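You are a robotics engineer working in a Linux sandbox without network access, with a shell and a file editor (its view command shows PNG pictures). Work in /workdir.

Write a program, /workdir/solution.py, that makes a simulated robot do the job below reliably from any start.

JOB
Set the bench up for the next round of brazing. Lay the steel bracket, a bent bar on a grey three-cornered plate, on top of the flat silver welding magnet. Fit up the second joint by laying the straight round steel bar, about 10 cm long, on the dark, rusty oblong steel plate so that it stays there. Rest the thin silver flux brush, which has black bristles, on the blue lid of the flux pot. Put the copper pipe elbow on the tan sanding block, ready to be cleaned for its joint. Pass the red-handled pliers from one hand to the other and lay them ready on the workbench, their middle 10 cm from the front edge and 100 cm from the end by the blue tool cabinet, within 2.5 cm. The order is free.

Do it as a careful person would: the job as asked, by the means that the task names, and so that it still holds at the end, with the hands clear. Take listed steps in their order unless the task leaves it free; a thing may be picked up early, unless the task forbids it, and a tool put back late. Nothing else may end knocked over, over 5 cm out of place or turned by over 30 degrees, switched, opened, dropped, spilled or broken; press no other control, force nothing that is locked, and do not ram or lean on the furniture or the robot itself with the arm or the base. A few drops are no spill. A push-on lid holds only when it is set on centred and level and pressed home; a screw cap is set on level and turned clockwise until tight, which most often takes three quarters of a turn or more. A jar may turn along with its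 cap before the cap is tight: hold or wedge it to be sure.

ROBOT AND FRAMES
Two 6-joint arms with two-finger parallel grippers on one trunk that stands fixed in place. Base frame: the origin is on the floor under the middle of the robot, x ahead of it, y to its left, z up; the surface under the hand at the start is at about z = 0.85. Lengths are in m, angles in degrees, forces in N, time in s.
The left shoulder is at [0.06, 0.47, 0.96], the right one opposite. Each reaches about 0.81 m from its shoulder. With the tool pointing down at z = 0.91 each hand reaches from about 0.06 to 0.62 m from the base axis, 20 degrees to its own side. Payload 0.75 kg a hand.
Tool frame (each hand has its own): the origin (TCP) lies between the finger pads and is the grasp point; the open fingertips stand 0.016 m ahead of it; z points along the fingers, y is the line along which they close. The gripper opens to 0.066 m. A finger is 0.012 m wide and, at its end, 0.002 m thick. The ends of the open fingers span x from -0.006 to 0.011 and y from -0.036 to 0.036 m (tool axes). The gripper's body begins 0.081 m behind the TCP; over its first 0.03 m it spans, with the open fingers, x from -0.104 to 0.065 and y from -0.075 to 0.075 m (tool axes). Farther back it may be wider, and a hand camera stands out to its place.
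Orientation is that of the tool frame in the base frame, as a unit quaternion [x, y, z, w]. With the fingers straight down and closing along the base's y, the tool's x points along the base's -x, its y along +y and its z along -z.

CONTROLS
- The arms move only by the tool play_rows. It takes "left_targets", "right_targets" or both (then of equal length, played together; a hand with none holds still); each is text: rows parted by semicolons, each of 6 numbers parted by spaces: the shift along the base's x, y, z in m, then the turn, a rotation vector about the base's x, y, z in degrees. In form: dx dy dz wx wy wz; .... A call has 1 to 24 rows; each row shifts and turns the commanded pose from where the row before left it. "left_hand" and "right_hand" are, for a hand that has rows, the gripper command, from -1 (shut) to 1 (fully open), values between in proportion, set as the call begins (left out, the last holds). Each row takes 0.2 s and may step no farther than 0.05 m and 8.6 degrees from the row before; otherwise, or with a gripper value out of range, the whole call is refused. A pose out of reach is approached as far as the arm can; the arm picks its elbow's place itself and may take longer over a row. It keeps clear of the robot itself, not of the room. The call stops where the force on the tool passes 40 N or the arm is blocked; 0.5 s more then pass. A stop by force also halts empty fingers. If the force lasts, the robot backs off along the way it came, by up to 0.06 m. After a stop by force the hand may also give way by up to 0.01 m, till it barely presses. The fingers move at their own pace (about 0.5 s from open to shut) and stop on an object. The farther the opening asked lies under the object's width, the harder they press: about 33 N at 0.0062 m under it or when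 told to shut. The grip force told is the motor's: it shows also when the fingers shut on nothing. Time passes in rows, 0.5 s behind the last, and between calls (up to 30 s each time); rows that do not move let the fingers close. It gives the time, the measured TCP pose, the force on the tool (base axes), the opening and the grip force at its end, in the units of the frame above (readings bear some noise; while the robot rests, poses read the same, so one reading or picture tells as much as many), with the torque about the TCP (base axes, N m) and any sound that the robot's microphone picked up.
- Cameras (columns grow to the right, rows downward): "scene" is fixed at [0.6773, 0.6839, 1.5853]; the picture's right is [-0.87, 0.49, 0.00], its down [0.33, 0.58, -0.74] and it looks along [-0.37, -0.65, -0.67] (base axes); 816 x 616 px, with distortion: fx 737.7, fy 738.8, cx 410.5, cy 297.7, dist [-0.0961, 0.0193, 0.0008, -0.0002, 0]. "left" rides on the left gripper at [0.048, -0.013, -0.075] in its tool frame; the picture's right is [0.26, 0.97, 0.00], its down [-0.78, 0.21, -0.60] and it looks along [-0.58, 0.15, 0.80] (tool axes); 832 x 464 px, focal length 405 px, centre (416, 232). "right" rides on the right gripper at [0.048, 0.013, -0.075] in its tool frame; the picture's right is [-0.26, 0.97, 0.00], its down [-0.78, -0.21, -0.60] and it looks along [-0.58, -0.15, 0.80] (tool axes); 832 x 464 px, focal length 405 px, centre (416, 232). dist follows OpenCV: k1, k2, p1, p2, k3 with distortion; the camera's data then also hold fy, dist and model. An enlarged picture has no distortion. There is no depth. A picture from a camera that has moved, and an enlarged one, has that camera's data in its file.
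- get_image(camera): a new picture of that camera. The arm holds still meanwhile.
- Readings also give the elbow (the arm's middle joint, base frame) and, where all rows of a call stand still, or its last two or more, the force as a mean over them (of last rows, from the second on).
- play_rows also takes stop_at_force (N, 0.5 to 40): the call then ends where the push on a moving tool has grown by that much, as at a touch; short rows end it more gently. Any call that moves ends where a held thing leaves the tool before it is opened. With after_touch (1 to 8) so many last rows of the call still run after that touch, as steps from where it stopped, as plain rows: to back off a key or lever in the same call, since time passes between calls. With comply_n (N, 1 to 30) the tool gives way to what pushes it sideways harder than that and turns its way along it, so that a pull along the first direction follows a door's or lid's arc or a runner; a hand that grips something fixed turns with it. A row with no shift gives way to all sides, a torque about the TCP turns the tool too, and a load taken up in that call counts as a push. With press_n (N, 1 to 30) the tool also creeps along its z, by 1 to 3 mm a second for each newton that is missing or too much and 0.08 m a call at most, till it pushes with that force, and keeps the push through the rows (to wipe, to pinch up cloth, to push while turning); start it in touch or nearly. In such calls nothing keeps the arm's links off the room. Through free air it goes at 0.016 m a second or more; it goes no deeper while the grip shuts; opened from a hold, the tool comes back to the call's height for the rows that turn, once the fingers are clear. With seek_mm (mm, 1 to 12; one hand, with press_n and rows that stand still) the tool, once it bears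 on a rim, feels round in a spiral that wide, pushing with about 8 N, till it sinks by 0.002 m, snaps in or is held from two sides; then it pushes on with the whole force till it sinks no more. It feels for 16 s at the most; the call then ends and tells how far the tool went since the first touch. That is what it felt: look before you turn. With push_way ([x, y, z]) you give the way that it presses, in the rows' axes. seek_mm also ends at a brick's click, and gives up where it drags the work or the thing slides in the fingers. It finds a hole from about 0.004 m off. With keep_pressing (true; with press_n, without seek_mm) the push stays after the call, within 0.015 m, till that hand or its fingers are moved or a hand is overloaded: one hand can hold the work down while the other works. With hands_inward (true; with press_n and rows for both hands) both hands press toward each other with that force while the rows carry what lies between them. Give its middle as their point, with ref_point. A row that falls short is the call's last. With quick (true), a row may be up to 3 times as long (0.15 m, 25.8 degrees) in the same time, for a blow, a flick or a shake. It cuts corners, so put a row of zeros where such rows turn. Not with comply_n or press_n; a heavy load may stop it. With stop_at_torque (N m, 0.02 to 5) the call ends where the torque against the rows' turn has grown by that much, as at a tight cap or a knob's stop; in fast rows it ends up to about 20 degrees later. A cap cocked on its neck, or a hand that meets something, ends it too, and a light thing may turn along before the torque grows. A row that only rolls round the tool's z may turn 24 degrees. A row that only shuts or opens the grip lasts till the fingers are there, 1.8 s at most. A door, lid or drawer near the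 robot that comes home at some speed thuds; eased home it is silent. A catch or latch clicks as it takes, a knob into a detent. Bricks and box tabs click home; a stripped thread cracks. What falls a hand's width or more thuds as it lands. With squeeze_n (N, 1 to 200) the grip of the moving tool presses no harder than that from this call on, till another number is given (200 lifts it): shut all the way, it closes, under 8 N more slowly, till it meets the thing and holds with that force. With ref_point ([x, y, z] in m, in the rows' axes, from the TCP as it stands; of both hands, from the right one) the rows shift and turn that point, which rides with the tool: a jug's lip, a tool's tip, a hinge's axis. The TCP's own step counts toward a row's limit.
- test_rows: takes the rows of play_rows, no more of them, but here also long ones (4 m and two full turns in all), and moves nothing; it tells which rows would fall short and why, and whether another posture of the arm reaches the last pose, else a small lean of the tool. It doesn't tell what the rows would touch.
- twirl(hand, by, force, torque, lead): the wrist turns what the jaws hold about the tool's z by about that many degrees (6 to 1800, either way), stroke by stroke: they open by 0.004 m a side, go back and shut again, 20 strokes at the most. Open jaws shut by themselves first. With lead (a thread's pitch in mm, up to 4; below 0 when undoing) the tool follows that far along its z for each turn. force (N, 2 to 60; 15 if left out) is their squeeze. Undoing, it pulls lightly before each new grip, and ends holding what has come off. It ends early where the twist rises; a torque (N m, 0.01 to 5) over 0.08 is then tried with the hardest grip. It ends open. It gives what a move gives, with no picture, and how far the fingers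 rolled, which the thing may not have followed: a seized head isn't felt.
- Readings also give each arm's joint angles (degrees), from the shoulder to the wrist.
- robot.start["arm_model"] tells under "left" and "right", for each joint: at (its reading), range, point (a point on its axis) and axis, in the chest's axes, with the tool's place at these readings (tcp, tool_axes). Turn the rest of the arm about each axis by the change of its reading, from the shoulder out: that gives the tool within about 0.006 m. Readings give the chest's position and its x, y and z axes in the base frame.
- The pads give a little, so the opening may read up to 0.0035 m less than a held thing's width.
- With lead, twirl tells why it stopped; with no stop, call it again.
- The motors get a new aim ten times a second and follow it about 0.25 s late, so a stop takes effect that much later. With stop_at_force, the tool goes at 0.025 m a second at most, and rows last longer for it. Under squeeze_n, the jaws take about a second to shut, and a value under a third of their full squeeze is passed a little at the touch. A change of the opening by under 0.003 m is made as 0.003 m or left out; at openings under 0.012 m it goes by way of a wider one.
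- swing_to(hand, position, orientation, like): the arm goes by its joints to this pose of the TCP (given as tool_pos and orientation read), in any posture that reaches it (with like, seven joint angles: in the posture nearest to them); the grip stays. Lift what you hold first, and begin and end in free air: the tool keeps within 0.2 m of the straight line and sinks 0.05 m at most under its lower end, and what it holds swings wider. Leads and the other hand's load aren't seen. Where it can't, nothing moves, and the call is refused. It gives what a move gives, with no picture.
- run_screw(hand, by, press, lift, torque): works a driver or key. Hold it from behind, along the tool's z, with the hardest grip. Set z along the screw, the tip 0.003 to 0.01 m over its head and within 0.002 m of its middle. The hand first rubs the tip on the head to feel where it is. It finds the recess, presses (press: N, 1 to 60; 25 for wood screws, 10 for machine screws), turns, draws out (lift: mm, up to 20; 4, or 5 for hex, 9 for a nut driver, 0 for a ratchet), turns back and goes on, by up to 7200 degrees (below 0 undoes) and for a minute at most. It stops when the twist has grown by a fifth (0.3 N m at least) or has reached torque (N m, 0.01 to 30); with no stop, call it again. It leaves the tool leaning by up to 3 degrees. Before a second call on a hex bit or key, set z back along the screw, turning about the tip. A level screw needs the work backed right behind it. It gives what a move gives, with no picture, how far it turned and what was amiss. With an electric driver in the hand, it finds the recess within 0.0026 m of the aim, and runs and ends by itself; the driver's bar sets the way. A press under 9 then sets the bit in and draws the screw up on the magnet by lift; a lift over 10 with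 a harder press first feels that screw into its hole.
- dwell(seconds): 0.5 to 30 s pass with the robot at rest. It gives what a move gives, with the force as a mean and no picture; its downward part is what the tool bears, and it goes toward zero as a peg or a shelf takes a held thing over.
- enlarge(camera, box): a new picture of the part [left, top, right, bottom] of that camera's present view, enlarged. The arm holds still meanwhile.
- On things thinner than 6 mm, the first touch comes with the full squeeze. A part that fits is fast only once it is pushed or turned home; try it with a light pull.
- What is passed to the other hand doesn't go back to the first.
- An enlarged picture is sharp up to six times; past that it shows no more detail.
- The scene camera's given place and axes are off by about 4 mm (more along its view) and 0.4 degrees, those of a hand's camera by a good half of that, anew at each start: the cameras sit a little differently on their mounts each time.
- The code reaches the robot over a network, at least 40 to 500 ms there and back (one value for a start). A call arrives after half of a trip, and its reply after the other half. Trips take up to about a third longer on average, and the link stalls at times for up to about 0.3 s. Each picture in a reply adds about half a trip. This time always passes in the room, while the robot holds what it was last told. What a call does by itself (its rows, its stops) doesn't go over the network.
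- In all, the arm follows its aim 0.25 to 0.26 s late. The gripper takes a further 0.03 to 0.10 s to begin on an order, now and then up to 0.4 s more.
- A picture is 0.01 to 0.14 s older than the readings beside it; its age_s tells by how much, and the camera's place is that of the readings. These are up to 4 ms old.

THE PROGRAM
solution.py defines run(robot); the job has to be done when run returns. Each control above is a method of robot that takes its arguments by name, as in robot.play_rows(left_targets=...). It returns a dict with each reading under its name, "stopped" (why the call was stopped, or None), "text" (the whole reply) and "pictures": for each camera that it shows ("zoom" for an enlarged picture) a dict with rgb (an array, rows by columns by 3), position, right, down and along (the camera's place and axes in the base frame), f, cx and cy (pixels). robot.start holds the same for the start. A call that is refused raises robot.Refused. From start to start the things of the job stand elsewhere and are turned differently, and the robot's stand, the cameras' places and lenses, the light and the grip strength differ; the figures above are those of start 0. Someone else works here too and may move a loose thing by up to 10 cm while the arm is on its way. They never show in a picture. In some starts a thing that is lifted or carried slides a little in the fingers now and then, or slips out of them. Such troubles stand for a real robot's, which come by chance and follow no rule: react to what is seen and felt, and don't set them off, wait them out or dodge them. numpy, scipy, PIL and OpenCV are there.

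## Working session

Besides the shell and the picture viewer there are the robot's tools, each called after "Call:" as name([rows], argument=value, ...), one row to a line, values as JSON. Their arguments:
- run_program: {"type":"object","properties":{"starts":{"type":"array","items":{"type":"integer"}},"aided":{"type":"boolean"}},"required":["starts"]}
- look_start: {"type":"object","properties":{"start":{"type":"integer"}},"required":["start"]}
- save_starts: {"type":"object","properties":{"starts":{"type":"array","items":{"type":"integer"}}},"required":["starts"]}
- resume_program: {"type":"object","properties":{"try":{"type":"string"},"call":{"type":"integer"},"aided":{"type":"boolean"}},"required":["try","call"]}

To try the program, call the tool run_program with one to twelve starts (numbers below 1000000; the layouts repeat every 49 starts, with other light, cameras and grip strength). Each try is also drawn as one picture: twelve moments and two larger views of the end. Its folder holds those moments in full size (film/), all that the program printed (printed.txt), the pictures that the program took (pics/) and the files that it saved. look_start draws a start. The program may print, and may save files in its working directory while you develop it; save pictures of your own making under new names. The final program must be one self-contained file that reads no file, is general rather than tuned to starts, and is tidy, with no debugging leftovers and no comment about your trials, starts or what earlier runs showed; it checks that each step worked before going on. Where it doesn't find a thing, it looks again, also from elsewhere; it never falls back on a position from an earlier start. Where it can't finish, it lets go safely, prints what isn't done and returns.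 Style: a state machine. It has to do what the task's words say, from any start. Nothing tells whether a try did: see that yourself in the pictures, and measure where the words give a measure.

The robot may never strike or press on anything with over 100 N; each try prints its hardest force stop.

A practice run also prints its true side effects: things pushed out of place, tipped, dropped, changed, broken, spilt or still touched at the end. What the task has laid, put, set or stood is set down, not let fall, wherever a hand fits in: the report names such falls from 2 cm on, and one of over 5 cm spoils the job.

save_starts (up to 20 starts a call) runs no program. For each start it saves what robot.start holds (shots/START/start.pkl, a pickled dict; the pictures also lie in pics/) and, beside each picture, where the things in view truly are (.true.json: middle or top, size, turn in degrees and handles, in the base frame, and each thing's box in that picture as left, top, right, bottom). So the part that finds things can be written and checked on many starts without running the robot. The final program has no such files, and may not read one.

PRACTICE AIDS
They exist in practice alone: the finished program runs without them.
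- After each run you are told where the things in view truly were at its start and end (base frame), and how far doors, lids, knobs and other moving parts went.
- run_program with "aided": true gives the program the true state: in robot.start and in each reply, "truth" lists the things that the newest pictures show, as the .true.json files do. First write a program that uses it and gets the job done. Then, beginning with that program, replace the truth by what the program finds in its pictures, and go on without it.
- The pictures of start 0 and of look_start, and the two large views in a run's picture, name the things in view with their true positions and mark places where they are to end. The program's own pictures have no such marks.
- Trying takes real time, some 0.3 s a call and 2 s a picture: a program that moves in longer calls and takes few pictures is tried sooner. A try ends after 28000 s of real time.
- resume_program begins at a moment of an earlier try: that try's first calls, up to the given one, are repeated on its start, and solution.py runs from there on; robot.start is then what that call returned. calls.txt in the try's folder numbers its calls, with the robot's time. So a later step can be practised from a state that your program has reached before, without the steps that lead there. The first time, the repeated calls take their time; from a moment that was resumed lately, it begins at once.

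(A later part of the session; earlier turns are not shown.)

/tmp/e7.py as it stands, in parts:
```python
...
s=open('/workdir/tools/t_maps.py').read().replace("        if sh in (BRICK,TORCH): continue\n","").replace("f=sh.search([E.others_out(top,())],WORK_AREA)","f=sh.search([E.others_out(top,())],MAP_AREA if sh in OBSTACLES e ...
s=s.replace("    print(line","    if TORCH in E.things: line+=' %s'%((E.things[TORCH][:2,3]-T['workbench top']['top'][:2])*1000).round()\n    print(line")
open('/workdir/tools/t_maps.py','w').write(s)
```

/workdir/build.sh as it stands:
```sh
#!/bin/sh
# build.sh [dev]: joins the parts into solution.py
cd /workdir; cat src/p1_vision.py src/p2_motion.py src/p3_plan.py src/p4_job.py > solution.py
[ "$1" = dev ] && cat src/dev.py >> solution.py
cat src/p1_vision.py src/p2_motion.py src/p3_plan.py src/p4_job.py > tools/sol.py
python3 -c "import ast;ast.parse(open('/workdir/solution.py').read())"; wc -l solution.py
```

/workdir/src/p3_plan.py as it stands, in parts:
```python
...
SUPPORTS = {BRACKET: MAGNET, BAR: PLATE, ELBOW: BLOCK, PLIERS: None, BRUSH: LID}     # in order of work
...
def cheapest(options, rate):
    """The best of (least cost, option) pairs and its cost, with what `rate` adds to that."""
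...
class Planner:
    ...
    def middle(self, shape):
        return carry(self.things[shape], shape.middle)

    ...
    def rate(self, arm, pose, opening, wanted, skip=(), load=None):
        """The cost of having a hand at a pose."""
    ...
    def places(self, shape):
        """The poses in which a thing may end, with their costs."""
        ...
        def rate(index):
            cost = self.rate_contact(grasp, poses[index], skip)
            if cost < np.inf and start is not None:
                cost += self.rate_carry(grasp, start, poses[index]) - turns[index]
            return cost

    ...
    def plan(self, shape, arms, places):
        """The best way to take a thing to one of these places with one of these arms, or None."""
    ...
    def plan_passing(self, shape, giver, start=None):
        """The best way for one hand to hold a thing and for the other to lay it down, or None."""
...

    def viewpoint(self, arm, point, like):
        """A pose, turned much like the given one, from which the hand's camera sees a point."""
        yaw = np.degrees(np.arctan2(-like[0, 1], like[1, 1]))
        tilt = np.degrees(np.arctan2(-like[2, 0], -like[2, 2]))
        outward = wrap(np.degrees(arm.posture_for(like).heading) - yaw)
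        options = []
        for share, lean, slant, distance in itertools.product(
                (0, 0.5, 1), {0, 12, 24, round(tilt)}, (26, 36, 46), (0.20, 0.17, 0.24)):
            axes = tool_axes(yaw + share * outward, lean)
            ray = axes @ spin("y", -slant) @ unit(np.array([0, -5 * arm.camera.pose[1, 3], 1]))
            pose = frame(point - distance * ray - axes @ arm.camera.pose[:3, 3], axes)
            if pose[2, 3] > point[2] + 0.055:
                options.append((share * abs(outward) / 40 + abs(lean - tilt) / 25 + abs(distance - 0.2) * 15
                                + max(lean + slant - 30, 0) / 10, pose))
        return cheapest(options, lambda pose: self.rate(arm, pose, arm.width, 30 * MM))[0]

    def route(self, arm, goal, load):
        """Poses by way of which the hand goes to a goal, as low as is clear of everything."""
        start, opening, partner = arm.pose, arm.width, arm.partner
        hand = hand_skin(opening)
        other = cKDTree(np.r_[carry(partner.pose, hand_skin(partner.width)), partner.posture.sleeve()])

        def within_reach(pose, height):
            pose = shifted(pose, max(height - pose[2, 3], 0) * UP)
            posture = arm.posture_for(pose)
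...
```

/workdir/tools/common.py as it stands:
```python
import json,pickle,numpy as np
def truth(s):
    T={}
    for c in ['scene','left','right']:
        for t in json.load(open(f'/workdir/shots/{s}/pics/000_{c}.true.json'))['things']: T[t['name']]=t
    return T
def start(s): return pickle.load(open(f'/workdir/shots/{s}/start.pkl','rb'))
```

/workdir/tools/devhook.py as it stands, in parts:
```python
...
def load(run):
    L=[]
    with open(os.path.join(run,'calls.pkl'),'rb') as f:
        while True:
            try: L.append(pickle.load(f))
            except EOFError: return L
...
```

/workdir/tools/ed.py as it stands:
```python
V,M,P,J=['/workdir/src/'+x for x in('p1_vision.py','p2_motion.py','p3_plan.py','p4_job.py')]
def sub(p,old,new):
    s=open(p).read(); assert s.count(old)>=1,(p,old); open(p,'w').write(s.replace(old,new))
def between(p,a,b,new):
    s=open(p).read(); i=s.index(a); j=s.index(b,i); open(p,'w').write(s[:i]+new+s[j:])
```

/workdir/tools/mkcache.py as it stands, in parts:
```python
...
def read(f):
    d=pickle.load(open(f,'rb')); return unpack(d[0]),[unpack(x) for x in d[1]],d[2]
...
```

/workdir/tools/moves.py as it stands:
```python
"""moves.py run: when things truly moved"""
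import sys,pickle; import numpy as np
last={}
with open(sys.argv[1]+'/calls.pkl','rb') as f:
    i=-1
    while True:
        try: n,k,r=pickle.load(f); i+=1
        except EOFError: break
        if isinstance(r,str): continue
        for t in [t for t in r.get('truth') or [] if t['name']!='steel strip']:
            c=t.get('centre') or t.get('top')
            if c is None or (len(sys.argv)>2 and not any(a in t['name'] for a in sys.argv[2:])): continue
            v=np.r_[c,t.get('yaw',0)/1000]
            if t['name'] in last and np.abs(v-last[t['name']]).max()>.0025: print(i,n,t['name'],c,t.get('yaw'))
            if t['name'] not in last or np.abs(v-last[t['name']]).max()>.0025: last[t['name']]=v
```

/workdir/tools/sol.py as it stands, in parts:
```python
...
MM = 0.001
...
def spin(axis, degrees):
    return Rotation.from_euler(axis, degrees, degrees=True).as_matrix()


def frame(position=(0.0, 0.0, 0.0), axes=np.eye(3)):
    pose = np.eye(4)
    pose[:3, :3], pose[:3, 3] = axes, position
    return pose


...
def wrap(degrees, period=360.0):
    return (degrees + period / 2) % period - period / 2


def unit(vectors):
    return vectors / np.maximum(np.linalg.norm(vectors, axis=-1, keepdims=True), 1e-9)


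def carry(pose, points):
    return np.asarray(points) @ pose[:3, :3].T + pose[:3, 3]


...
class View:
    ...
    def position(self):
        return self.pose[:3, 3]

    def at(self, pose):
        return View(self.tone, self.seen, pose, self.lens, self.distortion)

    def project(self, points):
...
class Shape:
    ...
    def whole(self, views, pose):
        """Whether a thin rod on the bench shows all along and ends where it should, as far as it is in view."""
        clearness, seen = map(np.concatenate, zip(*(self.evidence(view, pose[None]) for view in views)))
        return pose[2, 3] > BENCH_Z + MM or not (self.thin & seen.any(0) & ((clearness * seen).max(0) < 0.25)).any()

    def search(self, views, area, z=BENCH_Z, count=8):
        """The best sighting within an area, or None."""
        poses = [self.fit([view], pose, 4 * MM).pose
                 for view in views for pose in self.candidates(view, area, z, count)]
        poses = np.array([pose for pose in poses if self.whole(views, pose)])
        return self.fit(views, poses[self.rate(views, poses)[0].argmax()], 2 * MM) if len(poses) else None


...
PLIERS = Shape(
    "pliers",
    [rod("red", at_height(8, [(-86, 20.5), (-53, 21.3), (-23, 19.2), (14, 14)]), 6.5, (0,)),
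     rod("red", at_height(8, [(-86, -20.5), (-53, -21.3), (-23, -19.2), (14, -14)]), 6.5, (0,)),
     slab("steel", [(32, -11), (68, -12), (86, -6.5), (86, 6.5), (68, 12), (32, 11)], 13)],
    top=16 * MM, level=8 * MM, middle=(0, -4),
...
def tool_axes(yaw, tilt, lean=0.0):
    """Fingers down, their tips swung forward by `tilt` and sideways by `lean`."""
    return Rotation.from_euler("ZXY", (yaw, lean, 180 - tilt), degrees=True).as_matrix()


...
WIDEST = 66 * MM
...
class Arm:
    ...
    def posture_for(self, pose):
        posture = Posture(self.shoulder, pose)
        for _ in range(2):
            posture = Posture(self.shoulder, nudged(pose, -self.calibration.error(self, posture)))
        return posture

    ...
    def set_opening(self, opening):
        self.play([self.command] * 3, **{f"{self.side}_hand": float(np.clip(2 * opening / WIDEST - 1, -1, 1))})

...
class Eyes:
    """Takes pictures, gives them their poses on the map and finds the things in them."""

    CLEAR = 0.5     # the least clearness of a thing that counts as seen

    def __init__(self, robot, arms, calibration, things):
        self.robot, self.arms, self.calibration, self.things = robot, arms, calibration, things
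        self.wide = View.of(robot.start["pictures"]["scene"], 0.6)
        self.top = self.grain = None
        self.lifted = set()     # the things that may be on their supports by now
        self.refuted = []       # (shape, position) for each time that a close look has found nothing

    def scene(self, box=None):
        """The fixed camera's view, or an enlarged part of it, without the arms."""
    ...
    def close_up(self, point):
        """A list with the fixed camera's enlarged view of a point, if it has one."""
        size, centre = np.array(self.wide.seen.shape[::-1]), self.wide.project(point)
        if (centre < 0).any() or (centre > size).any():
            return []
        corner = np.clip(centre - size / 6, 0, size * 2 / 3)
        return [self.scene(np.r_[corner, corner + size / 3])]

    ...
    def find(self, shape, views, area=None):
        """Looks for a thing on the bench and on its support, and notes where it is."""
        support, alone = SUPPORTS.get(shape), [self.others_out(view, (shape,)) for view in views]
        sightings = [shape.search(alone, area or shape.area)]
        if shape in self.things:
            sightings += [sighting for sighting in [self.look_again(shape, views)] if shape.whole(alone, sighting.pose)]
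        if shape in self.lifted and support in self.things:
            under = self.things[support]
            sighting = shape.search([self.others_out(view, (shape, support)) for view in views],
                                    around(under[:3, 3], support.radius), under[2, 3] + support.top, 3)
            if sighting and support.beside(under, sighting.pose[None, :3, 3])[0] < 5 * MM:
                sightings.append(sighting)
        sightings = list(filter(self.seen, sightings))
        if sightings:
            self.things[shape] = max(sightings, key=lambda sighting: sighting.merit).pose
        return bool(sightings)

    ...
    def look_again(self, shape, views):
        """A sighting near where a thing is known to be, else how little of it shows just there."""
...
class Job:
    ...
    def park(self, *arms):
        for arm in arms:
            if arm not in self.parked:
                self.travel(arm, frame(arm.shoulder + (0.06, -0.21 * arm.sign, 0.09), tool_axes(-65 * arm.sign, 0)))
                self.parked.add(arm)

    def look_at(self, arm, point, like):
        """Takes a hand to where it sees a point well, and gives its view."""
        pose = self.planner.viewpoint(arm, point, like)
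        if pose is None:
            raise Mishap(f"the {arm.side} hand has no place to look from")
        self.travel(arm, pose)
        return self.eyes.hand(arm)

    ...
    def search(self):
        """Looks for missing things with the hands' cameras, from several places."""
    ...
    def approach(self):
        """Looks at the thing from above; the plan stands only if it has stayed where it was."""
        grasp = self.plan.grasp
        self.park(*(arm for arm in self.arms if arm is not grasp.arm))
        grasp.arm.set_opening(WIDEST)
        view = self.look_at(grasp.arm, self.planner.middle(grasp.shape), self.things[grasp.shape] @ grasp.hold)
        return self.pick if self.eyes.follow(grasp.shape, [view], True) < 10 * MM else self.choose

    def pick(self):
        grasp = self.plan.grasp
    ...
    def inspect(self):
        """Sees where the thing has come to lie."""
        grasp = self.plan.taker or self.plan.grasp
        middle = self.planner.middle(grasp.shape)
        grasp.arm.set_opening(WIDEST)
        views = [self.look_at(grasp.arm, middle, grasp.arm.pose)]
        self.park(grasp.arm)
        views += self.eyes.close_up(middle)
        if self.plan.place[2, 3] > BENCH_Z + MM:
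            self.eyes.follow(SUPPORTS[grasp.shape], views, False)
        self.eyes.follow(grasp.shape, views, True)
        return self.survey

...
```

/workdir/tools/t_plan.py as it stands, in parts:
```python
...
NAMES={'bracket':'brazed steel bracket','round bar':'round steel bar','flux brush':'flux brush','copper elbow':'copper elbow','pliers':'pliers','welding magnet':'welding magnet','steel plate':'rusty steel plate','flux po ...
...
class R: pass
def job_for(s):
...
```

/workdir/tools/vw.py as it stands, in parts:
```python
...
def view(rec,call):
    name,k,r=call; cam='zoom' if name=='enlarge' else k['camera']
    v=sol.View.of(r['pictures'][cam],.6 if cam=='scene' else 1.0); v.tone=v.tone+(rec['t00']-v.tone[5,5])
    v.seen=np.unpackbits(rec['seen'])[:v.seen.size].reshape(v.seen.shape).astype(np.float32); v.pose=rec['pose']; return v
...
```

View /tmp/a.png

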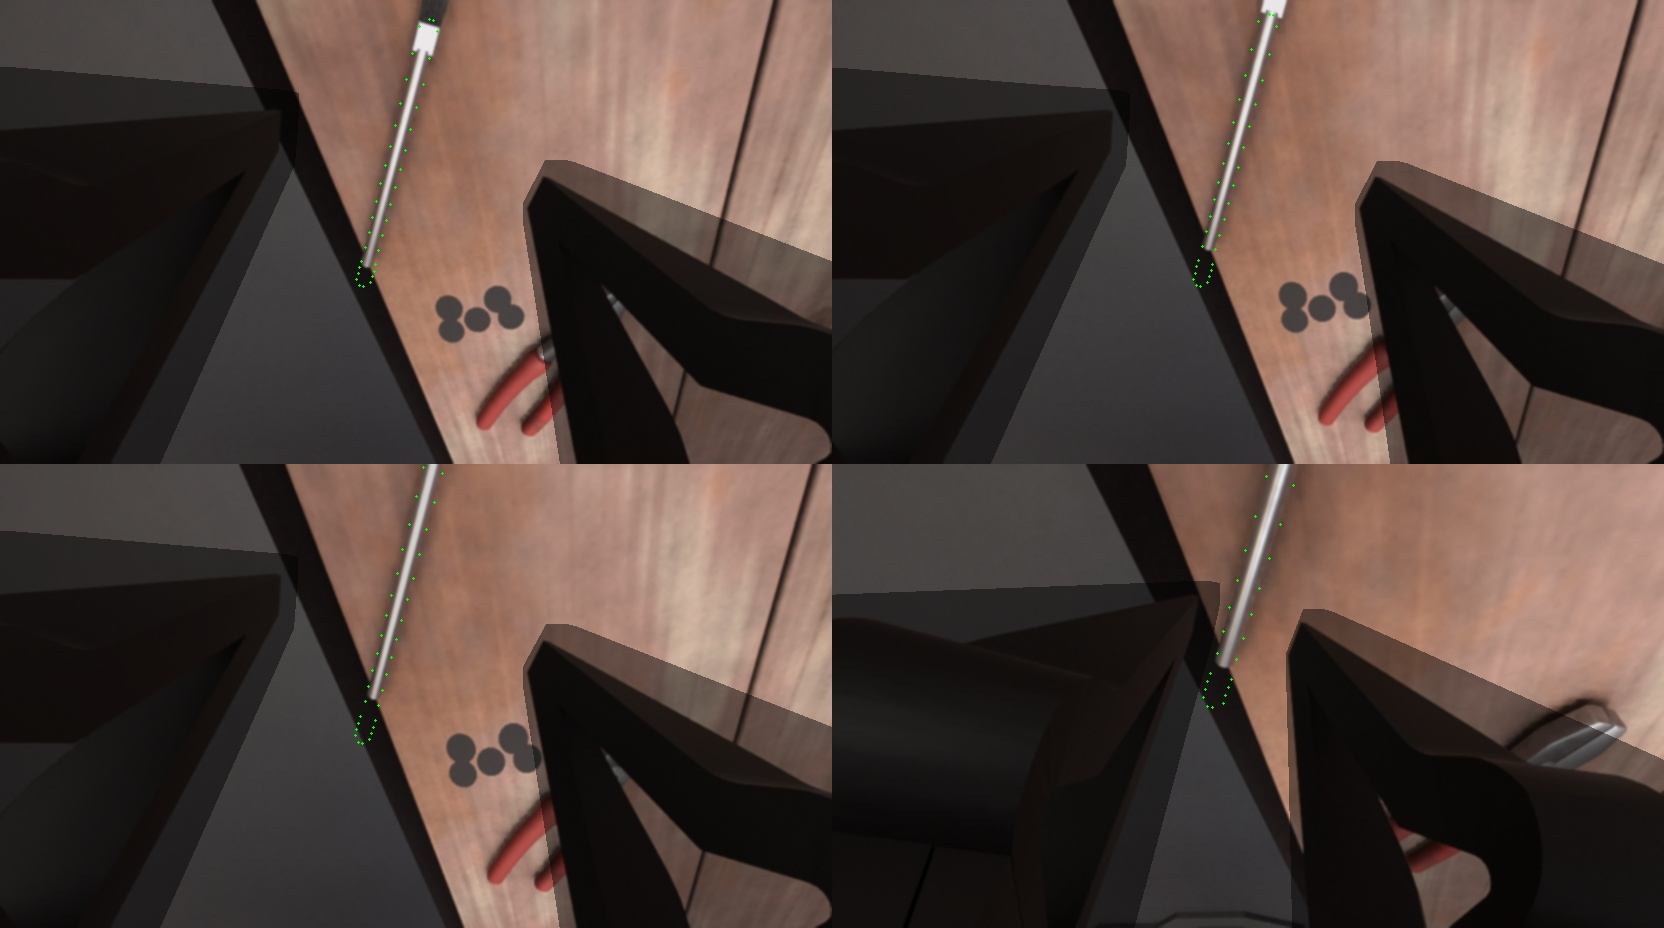

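```bash
cd /workdir && python3 - <<'E'
import glob,re
for f in sorted(glob.glob('runs/02*/log.txt')+glob.glob('runs/019*/log.txt')):
    L=open(f).read().split('\n')
    for i,l in enumerate(L):
        m=re.search(r'follow (.*) moved (\S+)',l)
        if m and float(m[2])>9:
            n=l.split('|')[0]; pre=[x.split('|')[1].strip().replace(m[1],'') for x in L[max(0,i-5):i] if x.startswith(n+'|') and m[1] in x]
            a=[re.search(r'c(\S+) s(\S+) d(\S+)',x) for x in pre if x.startswith('again')]
            if a and any('search' in x for x in pre) and float(a[0][1])>.5 and float(m[2])>float(a[0][3])+8:
                print(f[5:-8],l.replace('  follow',''),'::',pre[0],';',' ; '.join(re.sub(r'\(.*','',x) for x in pre if 'search' in x))
E
```

```text
019_start16 101| copper elbow moved 12.6 (478.4 148.8 0.0 y170) :: again  c0.79 s1.00 d4.4 ; search  c0.78 s1.00 m0.48 
019_start16 133| copper elbow moved 15.5 (288.7 144.3 0.0 y81) :: again  c0.76 s2.00 d7.2 ; search  c0.77 s2.00 m0.94 
020_start33 56| bracket moved 12.0 (436.8 -85.6 21.0 y-64) :: again  c0.65 s1.89 d3.2 ; search  c0.46 s0.40 m0.06  ; search  c0.65 s1.88 m0.65 
020_start33 244| flux brush moved 236.4 (268.0 61.1 0.0 y105) :: again  c0.57 s1.88 d6.1 ; search  c0.77 s1.81 m0.84  ; search  c0.52 s2.00 m0.43 
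020_start33 310| flux brush moved 219.2 (314.9 94.6 0.0 y87) :: again  c0.61 s0.88 d2.3 ; search  c0.74 s0.84 m0.37  ; search  c0.61 s0.88 m0.27 
020_start33 352| flux brush moved 251.9 (308.1 117.3 0.0 y75) :: again  c0.63 s0.84 d1.2 ; search  c0.78 s0.63 m0.30  ; search  c0.64 s0.81 m0.27 
020_start33 355| flux brush moved 16.4 (304.4 101.8 0.0 y74) :: again  c0.70 s0.88 d0.9 ; search  c0.75 s1.00 m0.45  ; search  c0.75 s0.19 m0.08 
021_start37 155| flux brush moved 263.2 (235.6 45.2 0.0 y-96) :: again  c0.77 s0.81 d2.5 ; search  c0.77 s0.81 m0.38 
021_start37 158| flux brush moved 261.6 (237.1 61.2 0.0 y84) :: again  c0.75 s0.84 d1.9 ; search  c0.77 s1.00 m0.47 
021_start49 263| flux brush moved 262.9 (328.7 143.4 0.0 y87) :: again  c0.80 s0.81 d0.3 ; search  c0.82 s0.81 m0.42 
021_start49 267| flux brush moved 259.3 (327.8 129.8 0.0 y-93) :: again  c0.65 s0.81 d7.4 ; search  c0.80 s0.81 m0.41 
021_start55 159| bracket moved 13.6 (339.3 -59.9 0.0 y-37) :: again  c0.69 s0.94 d4.5 ; search  c0.70 s0.94 m0.37 
022_start57 220| flux brush moved 262.5 (228.6 74.1 0.0 y-119) :: again  c0.81 s0.88 d0.3 ; search  c0.76 s1.00 m0.46 
022_start57 223| flux brush moved 12.7 (222.4 63.1 0.0 y-119) :: again  c0.74 s0.81 d0.6 ; search  c0.74 s1.00 m0.44 
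022_start57 258| flux brush moved 268.9 (476.0 116.0 49.0 y91) :: again  c0.61 s1.00 d3.7 ; search  c0.74 s1.00 m0.50 
022_start60 213| flux brush moved 17.1 (313.9 -26.1 0.0 y-95) :: again  c0.67 s0.94 d7.9 ; search  c0.75 s1.00 m0.45 
022_start60 216| flux brush moved 265.3 (315.6 -6.5 0.0 y85) :: again  c0.75 s0.81 d0.0 ; search  c0.79 s0.81 m0.39 
```

```bash
cd /workdir && grep -n "brush\|MISH" runs/022_start60/log.txt | grep -v "again flux brush c0.[4-7]. s1.00 d0.[0-9]" | head -24; python3 tools/moves.py runs/022_start60 brush | head -5; echo; grep -n "brush\|MISH" runs/021_start49/log.txt | grep -v "again flux brush c0.[4-7]. s1.00 d0.[0-9]" | head -24; python3 tools/moves.py runs/021_start49 brush | head -3;  echo; grep -n "brush\|MISH" runs/021_start37/log.txt | grep -v "again flux brush c0.[4-7]. s1.00 d0.[0-9]" | head -14; python3 tools/moves.py runs/021_start37 brush | head -3; ls runs/022_start60/fit runs/021_start49/fit | grep brush | tr '\n' ' '
```

```text
11:12|   search flux brush c0.79 s1.00 m0.49 (247.3 24.4 0.0 y87)
30:20|   search flux brush c0.79 s1.00 m0.49 (247.3 24.4 0.0 y87)
194:202| plan flux brush 0.9 l g0 t24 l0 o26 > None (451.1 13.1 49.0 y108)
198:205|   again flux brush c0.79 s0.88 d1.1
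199:205|   search flux brush c0.79 s0.88 m0.42 (248.3 24.0 0.0 y88)
200:205|   again flux brush c0.79 s0.88 d1.1
201:205|  follow flux brush moved 1.5 (248.3 24.1 0.0 y88)
205:208|   again flux brush c0.03 s0.31 d0.0
206:208|   search flux brush c0.71 s0.44 m0.18 (307.3 -12.2 0.0 y-94)
207:208|   again flux brush c0.03 s0.31 d0.0
208:208|  follow flux brush moved 313.5 (307.3 -12.2 0.0 y-94)
210:208| plan flux brush 0.9 r g0 t-24 l0 o26 > None (451.3 9.2 49.0 y-102)
214:213|   again flux brush c0.67 s0.94 d7.9
215:213|   search flux brush c0.75 s1.00 m0.45 (313.9 -26.1 0.0 y-95)
216:213|   again flux brush c0.67 s0.94 d7.9
217:213|  follow flux brush moved 17.1 (313.9 -26.1 0.0 y-95)
219:213| plan flux brush 0.9 r g0 t-24 l0 o26 > None (451.3 9.2 49.0 y-102)
223:216|   again flux brush c0.75 s0.81 d0.0
224:216|   search flux brush c0.79 s0.81 m0.39 (315.6 -6.5 0.0 y85)
225:216|   again flux brush c0.75 s0.81 d0.0
226:216|  follow flux brush moved 265.3 (315.6 -6.5 0.0 y85)
228:216| plan flux brush 0.9 r g0 t-24 l0 o26 > None (452.1 13.1 49.0 y78)
232:219|   again flux brush c0.79 s0.88 d1.2
233:219|   search flux brush c0.79 s0.88 m0.43 (315.8 -4.6 0.0 y85)
207 play_rows flux brush [0.278, -0.008, 0.854] 85.0
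208 get_image flux brush [0.296, -0.016, 0.854] 86.0
209 play_rows flux brush [0.304, -0.02, 0.854] 86.0
234 play_rows flux brush [0.307, -0.019, 0.891] 86.0
235 play_rows flux brush [0.306, -0.02, 0.923] 86.0

11:15|   search flux brush c0.79 s1.00 m0.49 (327.3 126.3 0.0 y-93)
29:23|   search flux brush c0.78 s1.00 m0.56 (327.9 126.4 0.0 y-93)
82:65| !! MISHAP the round bar is not where it was
240:260| plan flux brush 0.2 l g0 t12 l0 o26 > None (431.4 88.3 49.0 y-94)
244:263|   again flux brush c0.80 s0.81 d0.3
245:263|   search flux brush c0.82 s0.81 m0.42 (328.7 143.4 0.0 y87)
246:263|   again flux brush c0.80 s0.81 d0.3
247:263|  follow flux brush moved 262.9 (328.7 143.4 0.0 y87)
249:263| plan flux brush 0.2 l g0 t-12 l0 o26 > None (431.7 92.3 49.0 y86)
253:267|   again flux brush c0.65 s0.81 d7.4
254:267|   search flux brush c0.80 s0.81 m0.41 (327.8 129.8 0.0 y-93)
255:267|   again flux brush c0.65 s0.81 d7.4
256:267|  follow flux brush moved 259.3 (327.8 129.8 0.0 y-93)
258:267| plan flux brush 0.2 l g0 t-12 l0 o26 > None (431.4 88.3 49.0 y-94)
262:270|   again flux brush c0.78 s0.84 d1.7
263:270|   search flux brush c0.78 s0.84 m0.41 (327.6 127.9 0.0 y-93)
264:270|   again flux brush c0.78 s0.84 d1.7
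265:270|  follow flux brush moved 2.4 (327.6 127.9 0.0 y-93)
269:273|   again flux brush c0.80 s0.69 d2.1
270:273|  follow flux brush moved 3.0 (327.6 130.1 0.0 y-93)
287:301|   again flux brush c0.67 s1.00 d6.2
288:301|   search flux brush c0.53 s0.44 m0.10 (409.2 10.7 0.0 y88)
289:301|   again flux brush c0.67 s1.00 d6.2
290:301|   search flux brush c0.65 s1.00 m0.40 (427.9 64.4 49.0 y-94)
282 play_rows flux brush [0.325, 0.124, 0.889] -93.0
283 play_rows flux brush [0.325, 0.124, 0.922] -93.0
284 play_rows flux brush [0.427, 0.081, 0.938] -94.0

11:12|   search flux brush c0.75 s1.00 m0.45 (237.2 62.7 0.0 y84)
29:20|   search flux brush c0.75 s1.00 m0.45 (237.2 62.7 0.0 y84)
161:151| plan flux brush 0.8 r g0 t24 l0 o26 > None (438.2 3.9 49.0 y75)
165:155|   again flux brush c0.77 s0.81 d2.5
166:155|   search flux brush c0.77 s0.81 m0.38 (235.6 45.2 0.0 y-96)
167:155|   again flux brush c0.77 s0.81 d2.5
168:155|  follow flux brush moved 263.2 (235.6 45.2 0.0 y-96)
171:155| plan flux brush 0.8 r g0 t24 l0 o26 > None (437.2 0.1 49.0 y-105)
175:158|   again flux brush c0.75 s0.84 d1.9
176:158|   search flux brush c0.77 s1.00 m0.47 (237.1 61.2 0.0 y84)
177:158|   again flux brush c0.75 s0.84 d1.9
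178:158|  follow flux brush moved 261.6 (237.1 61.2 0.0 y84)
181:158| plan flux brush 0.8 r g0 t24 l0 o26 > None (438.2 3.9 49.0 y75)
185:161|   again flux brush c0.76 s0.81 d0.6
163 play_rows flux brush [0.232, 0.036, 0.854] 84.0
164 get_image flux brush [0.23, 0.001, 0.854] 84.0
165 play_rows flux brush [0.228, -0.026, 0.854] 84.0
263_037_brush.jpg 267_038_brush.jpg 270_039_brush.jpg 273_040_brush.jpg 301_045_brush.jpg 301_046_brush.jpg 205_032_brush.jpg 208_033_brush.jpg 213_034_brush.jpg 216_035_brush.jpg 219_036_brush.jpg 222_037_brush.jpg 255_042_brush.jpg 255_043_brush.jpg 
```

```bash
cd /workdir/tools && cat > slides.py <<'E'
"""slides.py batches: jumps of a held thing in the tool frame"""
import sys,glob,re,pickle; import numpy as np
from scipy.spatial.transform import Rotation as R
from t_plan import NAMES
tot=0
for run in sorted(sum((glob.glob('/workdir/runs/%s_*'%a) for a in sys.argv[1:]),[])):
    L=[]
    try: f=open(run+'/calls.pkl','rb')
    except OSError: continue
    while True:
        try: n,k,r=pickle.load(f)
        except EOFError: break
        if isinstance(r,dict): r.pop('pictures',None)
        L.append(r)
    st=thing=held=None
    for l in open(run+'/log.txt'):
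        if '== ' in l: st=l.split()[2]
        m=re.search(r'follow (bracket|round bar|flux brush|copper elbow|pliers)',l)
        if m and st in('approach','pick'): thing=m[1]
        if '|' not in l: continue
        n=int(l.split('|')[0])
        if held and (re.search(r'\|  (touch|grip)',l) or 'MISHAP' in l):
            h,a=held; held=None; P=[]
            for i in range(a,n+(0 if 'MISHAP' in l else 1)):
                r=L[i]
                t=isinstance(r,dict) and next((t for t in r.get('truth') or [] if t['name']==NAMES[thing]),None)
                if t:
                    A=R.from_quat(r[h+'_orientation']).as_matrix(); P.append((i,(np.array(t['centre'])-r[h+'_tool_pos'])@A*1000,(t['yaw']-np.degrees(np.arctan2(-A[0,1],A[1,1]))+180)%360-180))
            tot+=1
            if len(P)>1 and (np.linalg.norm(P[-1][1]-P[0][1])>7 or abs((P[-1][2]-P[0][2]+180)%360-180)>8):
                d=[np.linalg.norm(b[1]-a[1]) for a,b in zip(P,P[1:])]; j=int(np.argmax(d))
                print(run.split('/')[-1],thing,a,n,'total',(P[-1][1]-P[0][1]).round(),'turn %.0f'%(P[-1][2]-P[0][2]),'jump at',P[j+1][0],(P[j+1][1]-P[j][1]).round(),'MISHAP' if 'MISHAP' in l else '')
        m=re.search(r'grip (.) 0 -> (\S+)',l)
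        if m and float(m[2])>2.5 and st in('pick','hand_over'): held=({'l':'left','r':'right'}[m[1]],n)
print(tot)
E
python3 slides.py 017 018 019 020 021 022 | head -70
```

```text
Traceback (most recent call last):
  File "/workdir/tools/slides.py", line 28, in <module>
    A=R.from_quat(r[h+'_orientation']).as_matrix(); P.append((i,(np.array(t['centre'])-r[h+'_tool_pos'])@A*1000,(t['yaw']-np.degrees(np.arctan2(-A[0,1],A[1,1]))+180)%360-180))
                  ~^^^^^^^^^^^^^^^^^^
KeyError: 'left_orientation'
```

```bash
cd /workdir/tools && sed -i "s/t=isinstance(r,dict) and next/t=isinstance(r,dict) and h+'_orientation' in r and next/" slides.py && python3 slides.py 017 018 019 020 021 022 | head -70
```

```text
017_start13 pliers 203 219 total [ 3. -2.  7.] turn -0 jump at 206 [ 3. -1.  7.] 
017_start15 copper elbow 113 125 total [ 5. -3. 17.] turn -1 jump at 116 [ 5. -4. 15.] 
017_start16 pliers 172 185 total [-6. -1.  9.] turn 1 jump at 175 [-6. -1.  9.] 
017_start17 pliers 143 158 total [3. 5. 5.] turn -2 jump at 146 [-5.  8.  9.] 
017_start17 copper elbow 277 292 total [5. 7. 0.] turn -1 jump at 280 [ 4.  6. -1.] 
017_start18 copper elbow 102 113 total [ 9. -0.  0.] turn -1 jump at 105 [9. 3. 2.] 
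017_start19 copper elbow 484 494 total [ 6.  1. 12.] turn -5 jump at 487 [10.  4. 14.] 
017_start21 round bar 124 137 total [ 229. -229.    8.] turn 23 jump at 127 [ 239. -225.    8.] 
017_start21 flux brush 276 287 total [183.  44.   9.] turn 12 jump at 279 [174.  42. -23.] 
017_start22 copper elbow 67 78 total [-9.  4. -3.] turn -1 jump at 70 [-8.  5. -4.] 
017_start22 flux brush 119 129 total [-12.  -2.  -1.] turn 359 jump at 122 [-10.  -3.  -1.] 
017_start22 pliers 190 205 total [-4.  0.  6.] turn -0 jump at 194 [-5.  1.  6.] 
018_start27 copper elbow 216 227 total [4. 2. 7.] turn -0 jump at 219 [3. 4. 7.] 
018_start28 copper elbow 110 121 total [9. 2. 2.] turn 0 jump at 114 [ 4. 10.  1.] 
019_start15 copper elbow 123 136 total [ 5. -5. 15.] turn -1 jump at 126 [ 6. -4. 15.] 
019_start15 flux brush 227 261 total [-2. 11.  3.] turn -2 jump at 242 [  4. -12.  -2.] MISHAP
019_start15 flux brush 292 334 total [0. 3. 6.] turn -1 jump at 298 [  5. -12.   1.] MISHAP
019_start15 flux brush 385 420 total [-3. 12.  4.] turn -1 jump at 400 [  4. -12.  -1.] MISHAP
019_start15 flux brush 452 486 total [-3. 11.  3.] turn -3 jump at 461 [  5. -12.  -0.] MISHAP
019_start15 flux brush 519 545 total [0. 3. 6.] turn 0 jump at 525 [ 5. -9.  3.] MISHAP
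019_start16 pliers 241 256 total [-7. -2.  6.] turn 1 jump at 244 [-7. -2.  6.] 
019_start16 pliers 256 269 total [6. 0. 6.] turn -0 jump at 257 [13.  1.  9.] 
019_start19 copper elbow 295 308 total [6. 6. 4.] turn -2 jump at 298 [9. 6. 4.] 
019_start24 pliers 159 177 total [-2. -6. -6.] turn 1 jump at 162 [ 8. -9. -9.] 
019_start25 flux brush 173 184 total [-5. -2. -6.] turn 0 jump at 176 [-6. -2. -5.] 
019_start25 bracket 211 224 total [ 7. -8. -8.] turn 1 jump at 214 [  5.  -5. -10.] 
019_start25 pliers 248 263 total [  3.  -9. -14.] turn 0 jump at 251 [ 9. -9. -6.] 
019_start29 copper elbow 129 141 total [ 6. -3.  8.] turn -3 jump at 130 [10. -1. 13.] 
019_start30 bracket 57 73 total [ 1.  2. -7.] turn 1 jump at 60 [2. 3. 0.] 
019_start31 bracket 196 211 total [-1.  5. -6.] turn 1 jump at 199 [-2.  6. -5.] 
019_start31 pliers 240 255 total [-2.  4.  7.] turn 359 jump at 243 [-4.  7.  7.] 
020_start15 copper elbow 111 124 total [ 4. -4. 16.] turn -1 jump at 114 [ 6. -4. 15.] 
020_start15 flux brush 217 229 total [-0. -4.  6.] turn 358 jump at 220 [ 2. -4.  6.] 
020_start33 copper elbow 72 86 total [-1. 12.  8.] turn 2 jump at 75 [-1. 12.  8.] 
020_start33 flux brush 225 236 total [  46. -146.   43.] turn -4 jump at 228 [  42. -146.    8.] 
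020_start34 bracket 36 48 total [ -5. -11.  -4.] turn -2 jump at 39 [  1. -11.  -4.] 
020_start34 copper elbow 116 128 total [-6. -4.  0.] turn -1 jump at 119 [-4. -4. -1.] 
020_start35 bracket 38 52 total [-9.  4. -2.] turn 0 jump at 41 [-9.  2. -3.] 
020_start35 pliers 180 194 total [ -8. -10.   2.] turn -2 jump at 183 [-8. -9.  0.] 
020_start39 bracket 223 235 total [ 6. -4. -7.] turn 0 jump at 225 [ 4. -5. -5.] 
021_start49 pliers 222 236 total [-7.  8. 17.] turn -1 jump at 226 [-1. -3. 13.] 
021_start55 bracket 173 186 total [ 4. -4.  6.] turn -1 jump at 176 [ 2. -4.  7.] 
021_start55 pliers 208 222 total [13.  5.  7.] turn -0 jump at 210 [14. -2.  8.] 
021_start55 pliers 263 277 total [4. 8. 1.] turn 2 jump at 266 [4. 7. 0.] 
021_start59 pliers 136 146 total [13.  5. 13.] turn 3 jump at 138 [13. -0.  9.] MISHAP
021_start59 bracket 190 199 total [10. -1.  2.] turn 7 jump at 191 [18. -4. 10.] MISHAP
021_start72 copper elbow 107 118 total [8. 7. 4.] turn 1 jump at 110 [9. 7. 3.] 
021_start72 pliers 162 175 total [ 8.  9. -1.] turn 3 jump at 165 [ 7.  9. -0.] 
021_start75 copper elbow 110 122 total [ 6.  2. -1.] turn -0 jump at 113 [ 5.  3. -0.] 
021_start88 bracket 223 234 total [ 4. -4. -7.] turn -0 jump at 225 [ 4. -5. -6.] 
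022_start50 bracket 36 48 total [ 3. -8.  2.] turn -0 jump at 39 [ 3. -8.  1.] 
022_start51 pliers 199 212 total [-1.  8. -9.] turn 1 jump at 202 [ -4.   6. -10.] 
022_start53 copper elbow 123 137 total [ 2.  2. 10.] turn 0 jump at 126 [ 3.  3. 10.] 
022_start55 bracket 171 184 total [ 4. -3.  6.] turn -2 jump at 174 [ 1. -4.  6.] 
022_start55 pliers 209 226 total [ 3.  7. -1.] turn 2 jump at 213 [ 5.  6. -0.] 
022_start57 pliers 178 191 total [-1.  6.  7.] turn 0 jump at 181 [-0.  5.  7.] 
022_start62 pliers 163 177 total [ 7. -2. 10.] turn 0 jump at 167 [ 3. -3.  6.] 
385
```

```bash
cd /workdir/tools && python3 - <<'E'
from ed import *
between(P,"    def viewpoint(self, arm, point, like):","    def route(self, arm, goal, load):",'''    def viewpoint(self, arm, shape, like):
        """A pose, turned much like the given one, from which the hand's camera sees all of a thing."""
        point, points = self.middle(shape), carry(self.things[shape], shape.balls[:, :3])
        yaw = np.degrees(np.arctan2(-like[0, 1], like[1, 1]))
        tilt = np.degrees(np.arctan2(-like[2, 0], -like[2, 2]))
        outward = wrap(np.degrees(arm.posture_for(like).heading) - yaw)
        options = []
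        for share, lean, slant, distance in itertools.product(
                (0, 0.5, 1), {0, 12, 24, round(tilt)}, (26, 32, 38, 46), (0.20, 0.17, 0.24)):
            axes = tool_axes(yaw + share * outward, lean)
            ray = axes @ spin("y", -slant) @ unit(np.array([0, -5 * arm.camera.pose[1, 3], 1]))
            pose = frame(point - distance * ray - axes @ arm.camera.pose[:3, 3], axes)
            cut = (arm.camera.at(pose @ arm.camera.pose).project(points)[:, 1] < 35).mean()
            if pose[2, 3] > point[2] + 0.055:
                options.append((share * abs(outward) / 40 + abs(lean - tilt) / 25 + abs(distance - 0.2) * 15
                                + max(lean + slant - 30, 0) / 10 + 25 * cut, pose))
        return cheapest(options, lambda pose: self.rate(arm, pose, arm.width, 30 * MM))[0]

''')
sub(J,'''    def look_at(self, arm, point, like):
        """Takes a hand to where it sees a point well, and gives its view."""
        pose = self.planner.viewpoint(arm, point, like)''','''    def look_at(self, arm, shape, like):
        """Takes a hand to where it sees a thing well, and gives its view."""
        pose = self.planner.viewpoint(arm, shape, like)''')
sub(J,"self.look_at(grasp.arm, self.planner.middle(grasp.shape), self.things[grasp.shape] @ grasp.hold)","self.look_at(grasp.arm, grasp.shape, self.things[grasp.shape] @ grasp.hold)")
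sub(J,"""        middle = self.planner.middle(grasp.shape)
        grasp.arm.set_opening(WIDEST)
        views = [self.look_at(grasp.arm, middle, grasp.arm.pose)]
        self.park(grasp.arm)
        views += self.eyes.close_up(middle)
""","""        grasp.arm.set_opening(WIDEST)
        views = [self.look_at(grasp.arm, grasp.shape, grasp.arm.pose)]
        self.park(grasp.arm)
        views += self.eyes.close_up(self.planner.middle(grasp.shape))
""")
sub(J,"""        if shape in self.things:
            sightings += [sighting for sighting in [self.look_again(shape, views)] if shape.whole(alone, sighting.pose)]
""","""        if shape in self.things:
            as_known = self.look_again(shape, views)
            as_known.merit += self.TRUST
            sightings += [as_known] if shape.whole(alone, as_known.pose) else []
""")
sub(J,"""    CLEAR = 0.5     # the least clearness of a thing that counts as seen
""","""    CLEAR = 0.5     # the least clearness of a thing that counts as seen
    TRUST = 0.05    # the merit of being where a thing is known to be
""")
E
cd .. && ./build.sh dev && cat > tools/t_view.py <<'E'
import sys
from t_plan import *
for s in map(int,sys.argv[1:]):
    job=job_for(s); P=job.planner; line=''
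    for sh in SUPPORTS:
        if sh not in P.things: continue
        pl=P.plan(sh,job.arms,P.places(sh)[::3]) if sh is not PLIERS else P.plan_passing(sh,job.arms[1],P.things[sh])
        if not pl: continue
        g=pl.grasp; pose=P.viewpoint(g.arm,sh,P.things[sh]@g.hold)
        if pose is None: line+=' | %s NONE'%sh.name[-4:]; continue
        v=g.arm.camera.at(pose@g.arm.camera.pose); px=v.project(carry(P.things[sh],sh.balls[:,:3]))
        line+=' | %s rows %.0f..%.0f d%.0f h%.0f'%(sh.name[-4:],px[:,1].min(),px[:,1].max(),np.linalg.norm(v.position-P.middle(sh))*1000,(v.position[2]-.85)*1000)
    print(s,line,flush=True)
E
cd tools; (timeout 400 python3 t_view.py 0 8 11 37 4 > /tmp/a.txt 2>&1 & timeout 400 python3 t_view.py 1 3 6 13 20 > /tmp/b.txt 2>&1; wait); cat /tmp/a.txt /tmp/b.txt
```

```text
1883 solution.py
0  | cket rows 75..307 d200 h169 |  bar rows 56..237 d200 h179 | lbow rows 126..187 d200 h179 | iers rows 53..407 d200 h194 | rush rows 48..307 d200 h169
8  | cket rows 75..308 d200 h169 |  bar rows 56..237 d200 h179 | lbow rows 141..189 d200 h157 | rush rows 38..303 d200 h169
11  | cket rows 74..307 d200 h169 |  bar rows 56..237 d200 h179 | lbow rows 130..190 d200 h157 | rush rows 48..307 d200 h169
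37  | cket rows 74..307 d200 h169 |  bar rows 56..237 d200 h179 | lbow rows 163..240 d200 h169 | iers rows 42..388 d200 h179 | rush rows 48..307 d200 h169
4  | cket rows 74..307 d200 h169 |  bar rows 57..237 d200 h179 | lbow rows 175..230 d200 h169 | rush rows 37..302 d200 h169
1  | cket rows 74..307 d200 h169 |  bar rows 56..237 d200 h179 | lbow rows 127..187 d200 h179 | iers rows 52..407 d200 h194 | rush rows 49..307 d200 h169
3  | cket rows 75..308 d200 h169 |  bar rows 56..237 d200 h179 | lbow rows 178..250 d200 h144 | rush rows 50..308 d200 h169
6  | cket rows 74..307 d200 h169 |  bar rows 57..237 d200 h179 | lbow rows 138..189 d200 h157 | rush rows 50..308 d200 h169
13  | cket rows 75..307 d200 h169 |  bar rows 55..236 d200 h179 | lbow rows 138..204 d200 h128 | iers rows 48..286 d200 h112 | rush rows 37..302 d200 h169
20  | cket rows 75..307 d200 h169 |  bar rows 56..237 d200 h179 | rush rows 103..342 d200 h157
```

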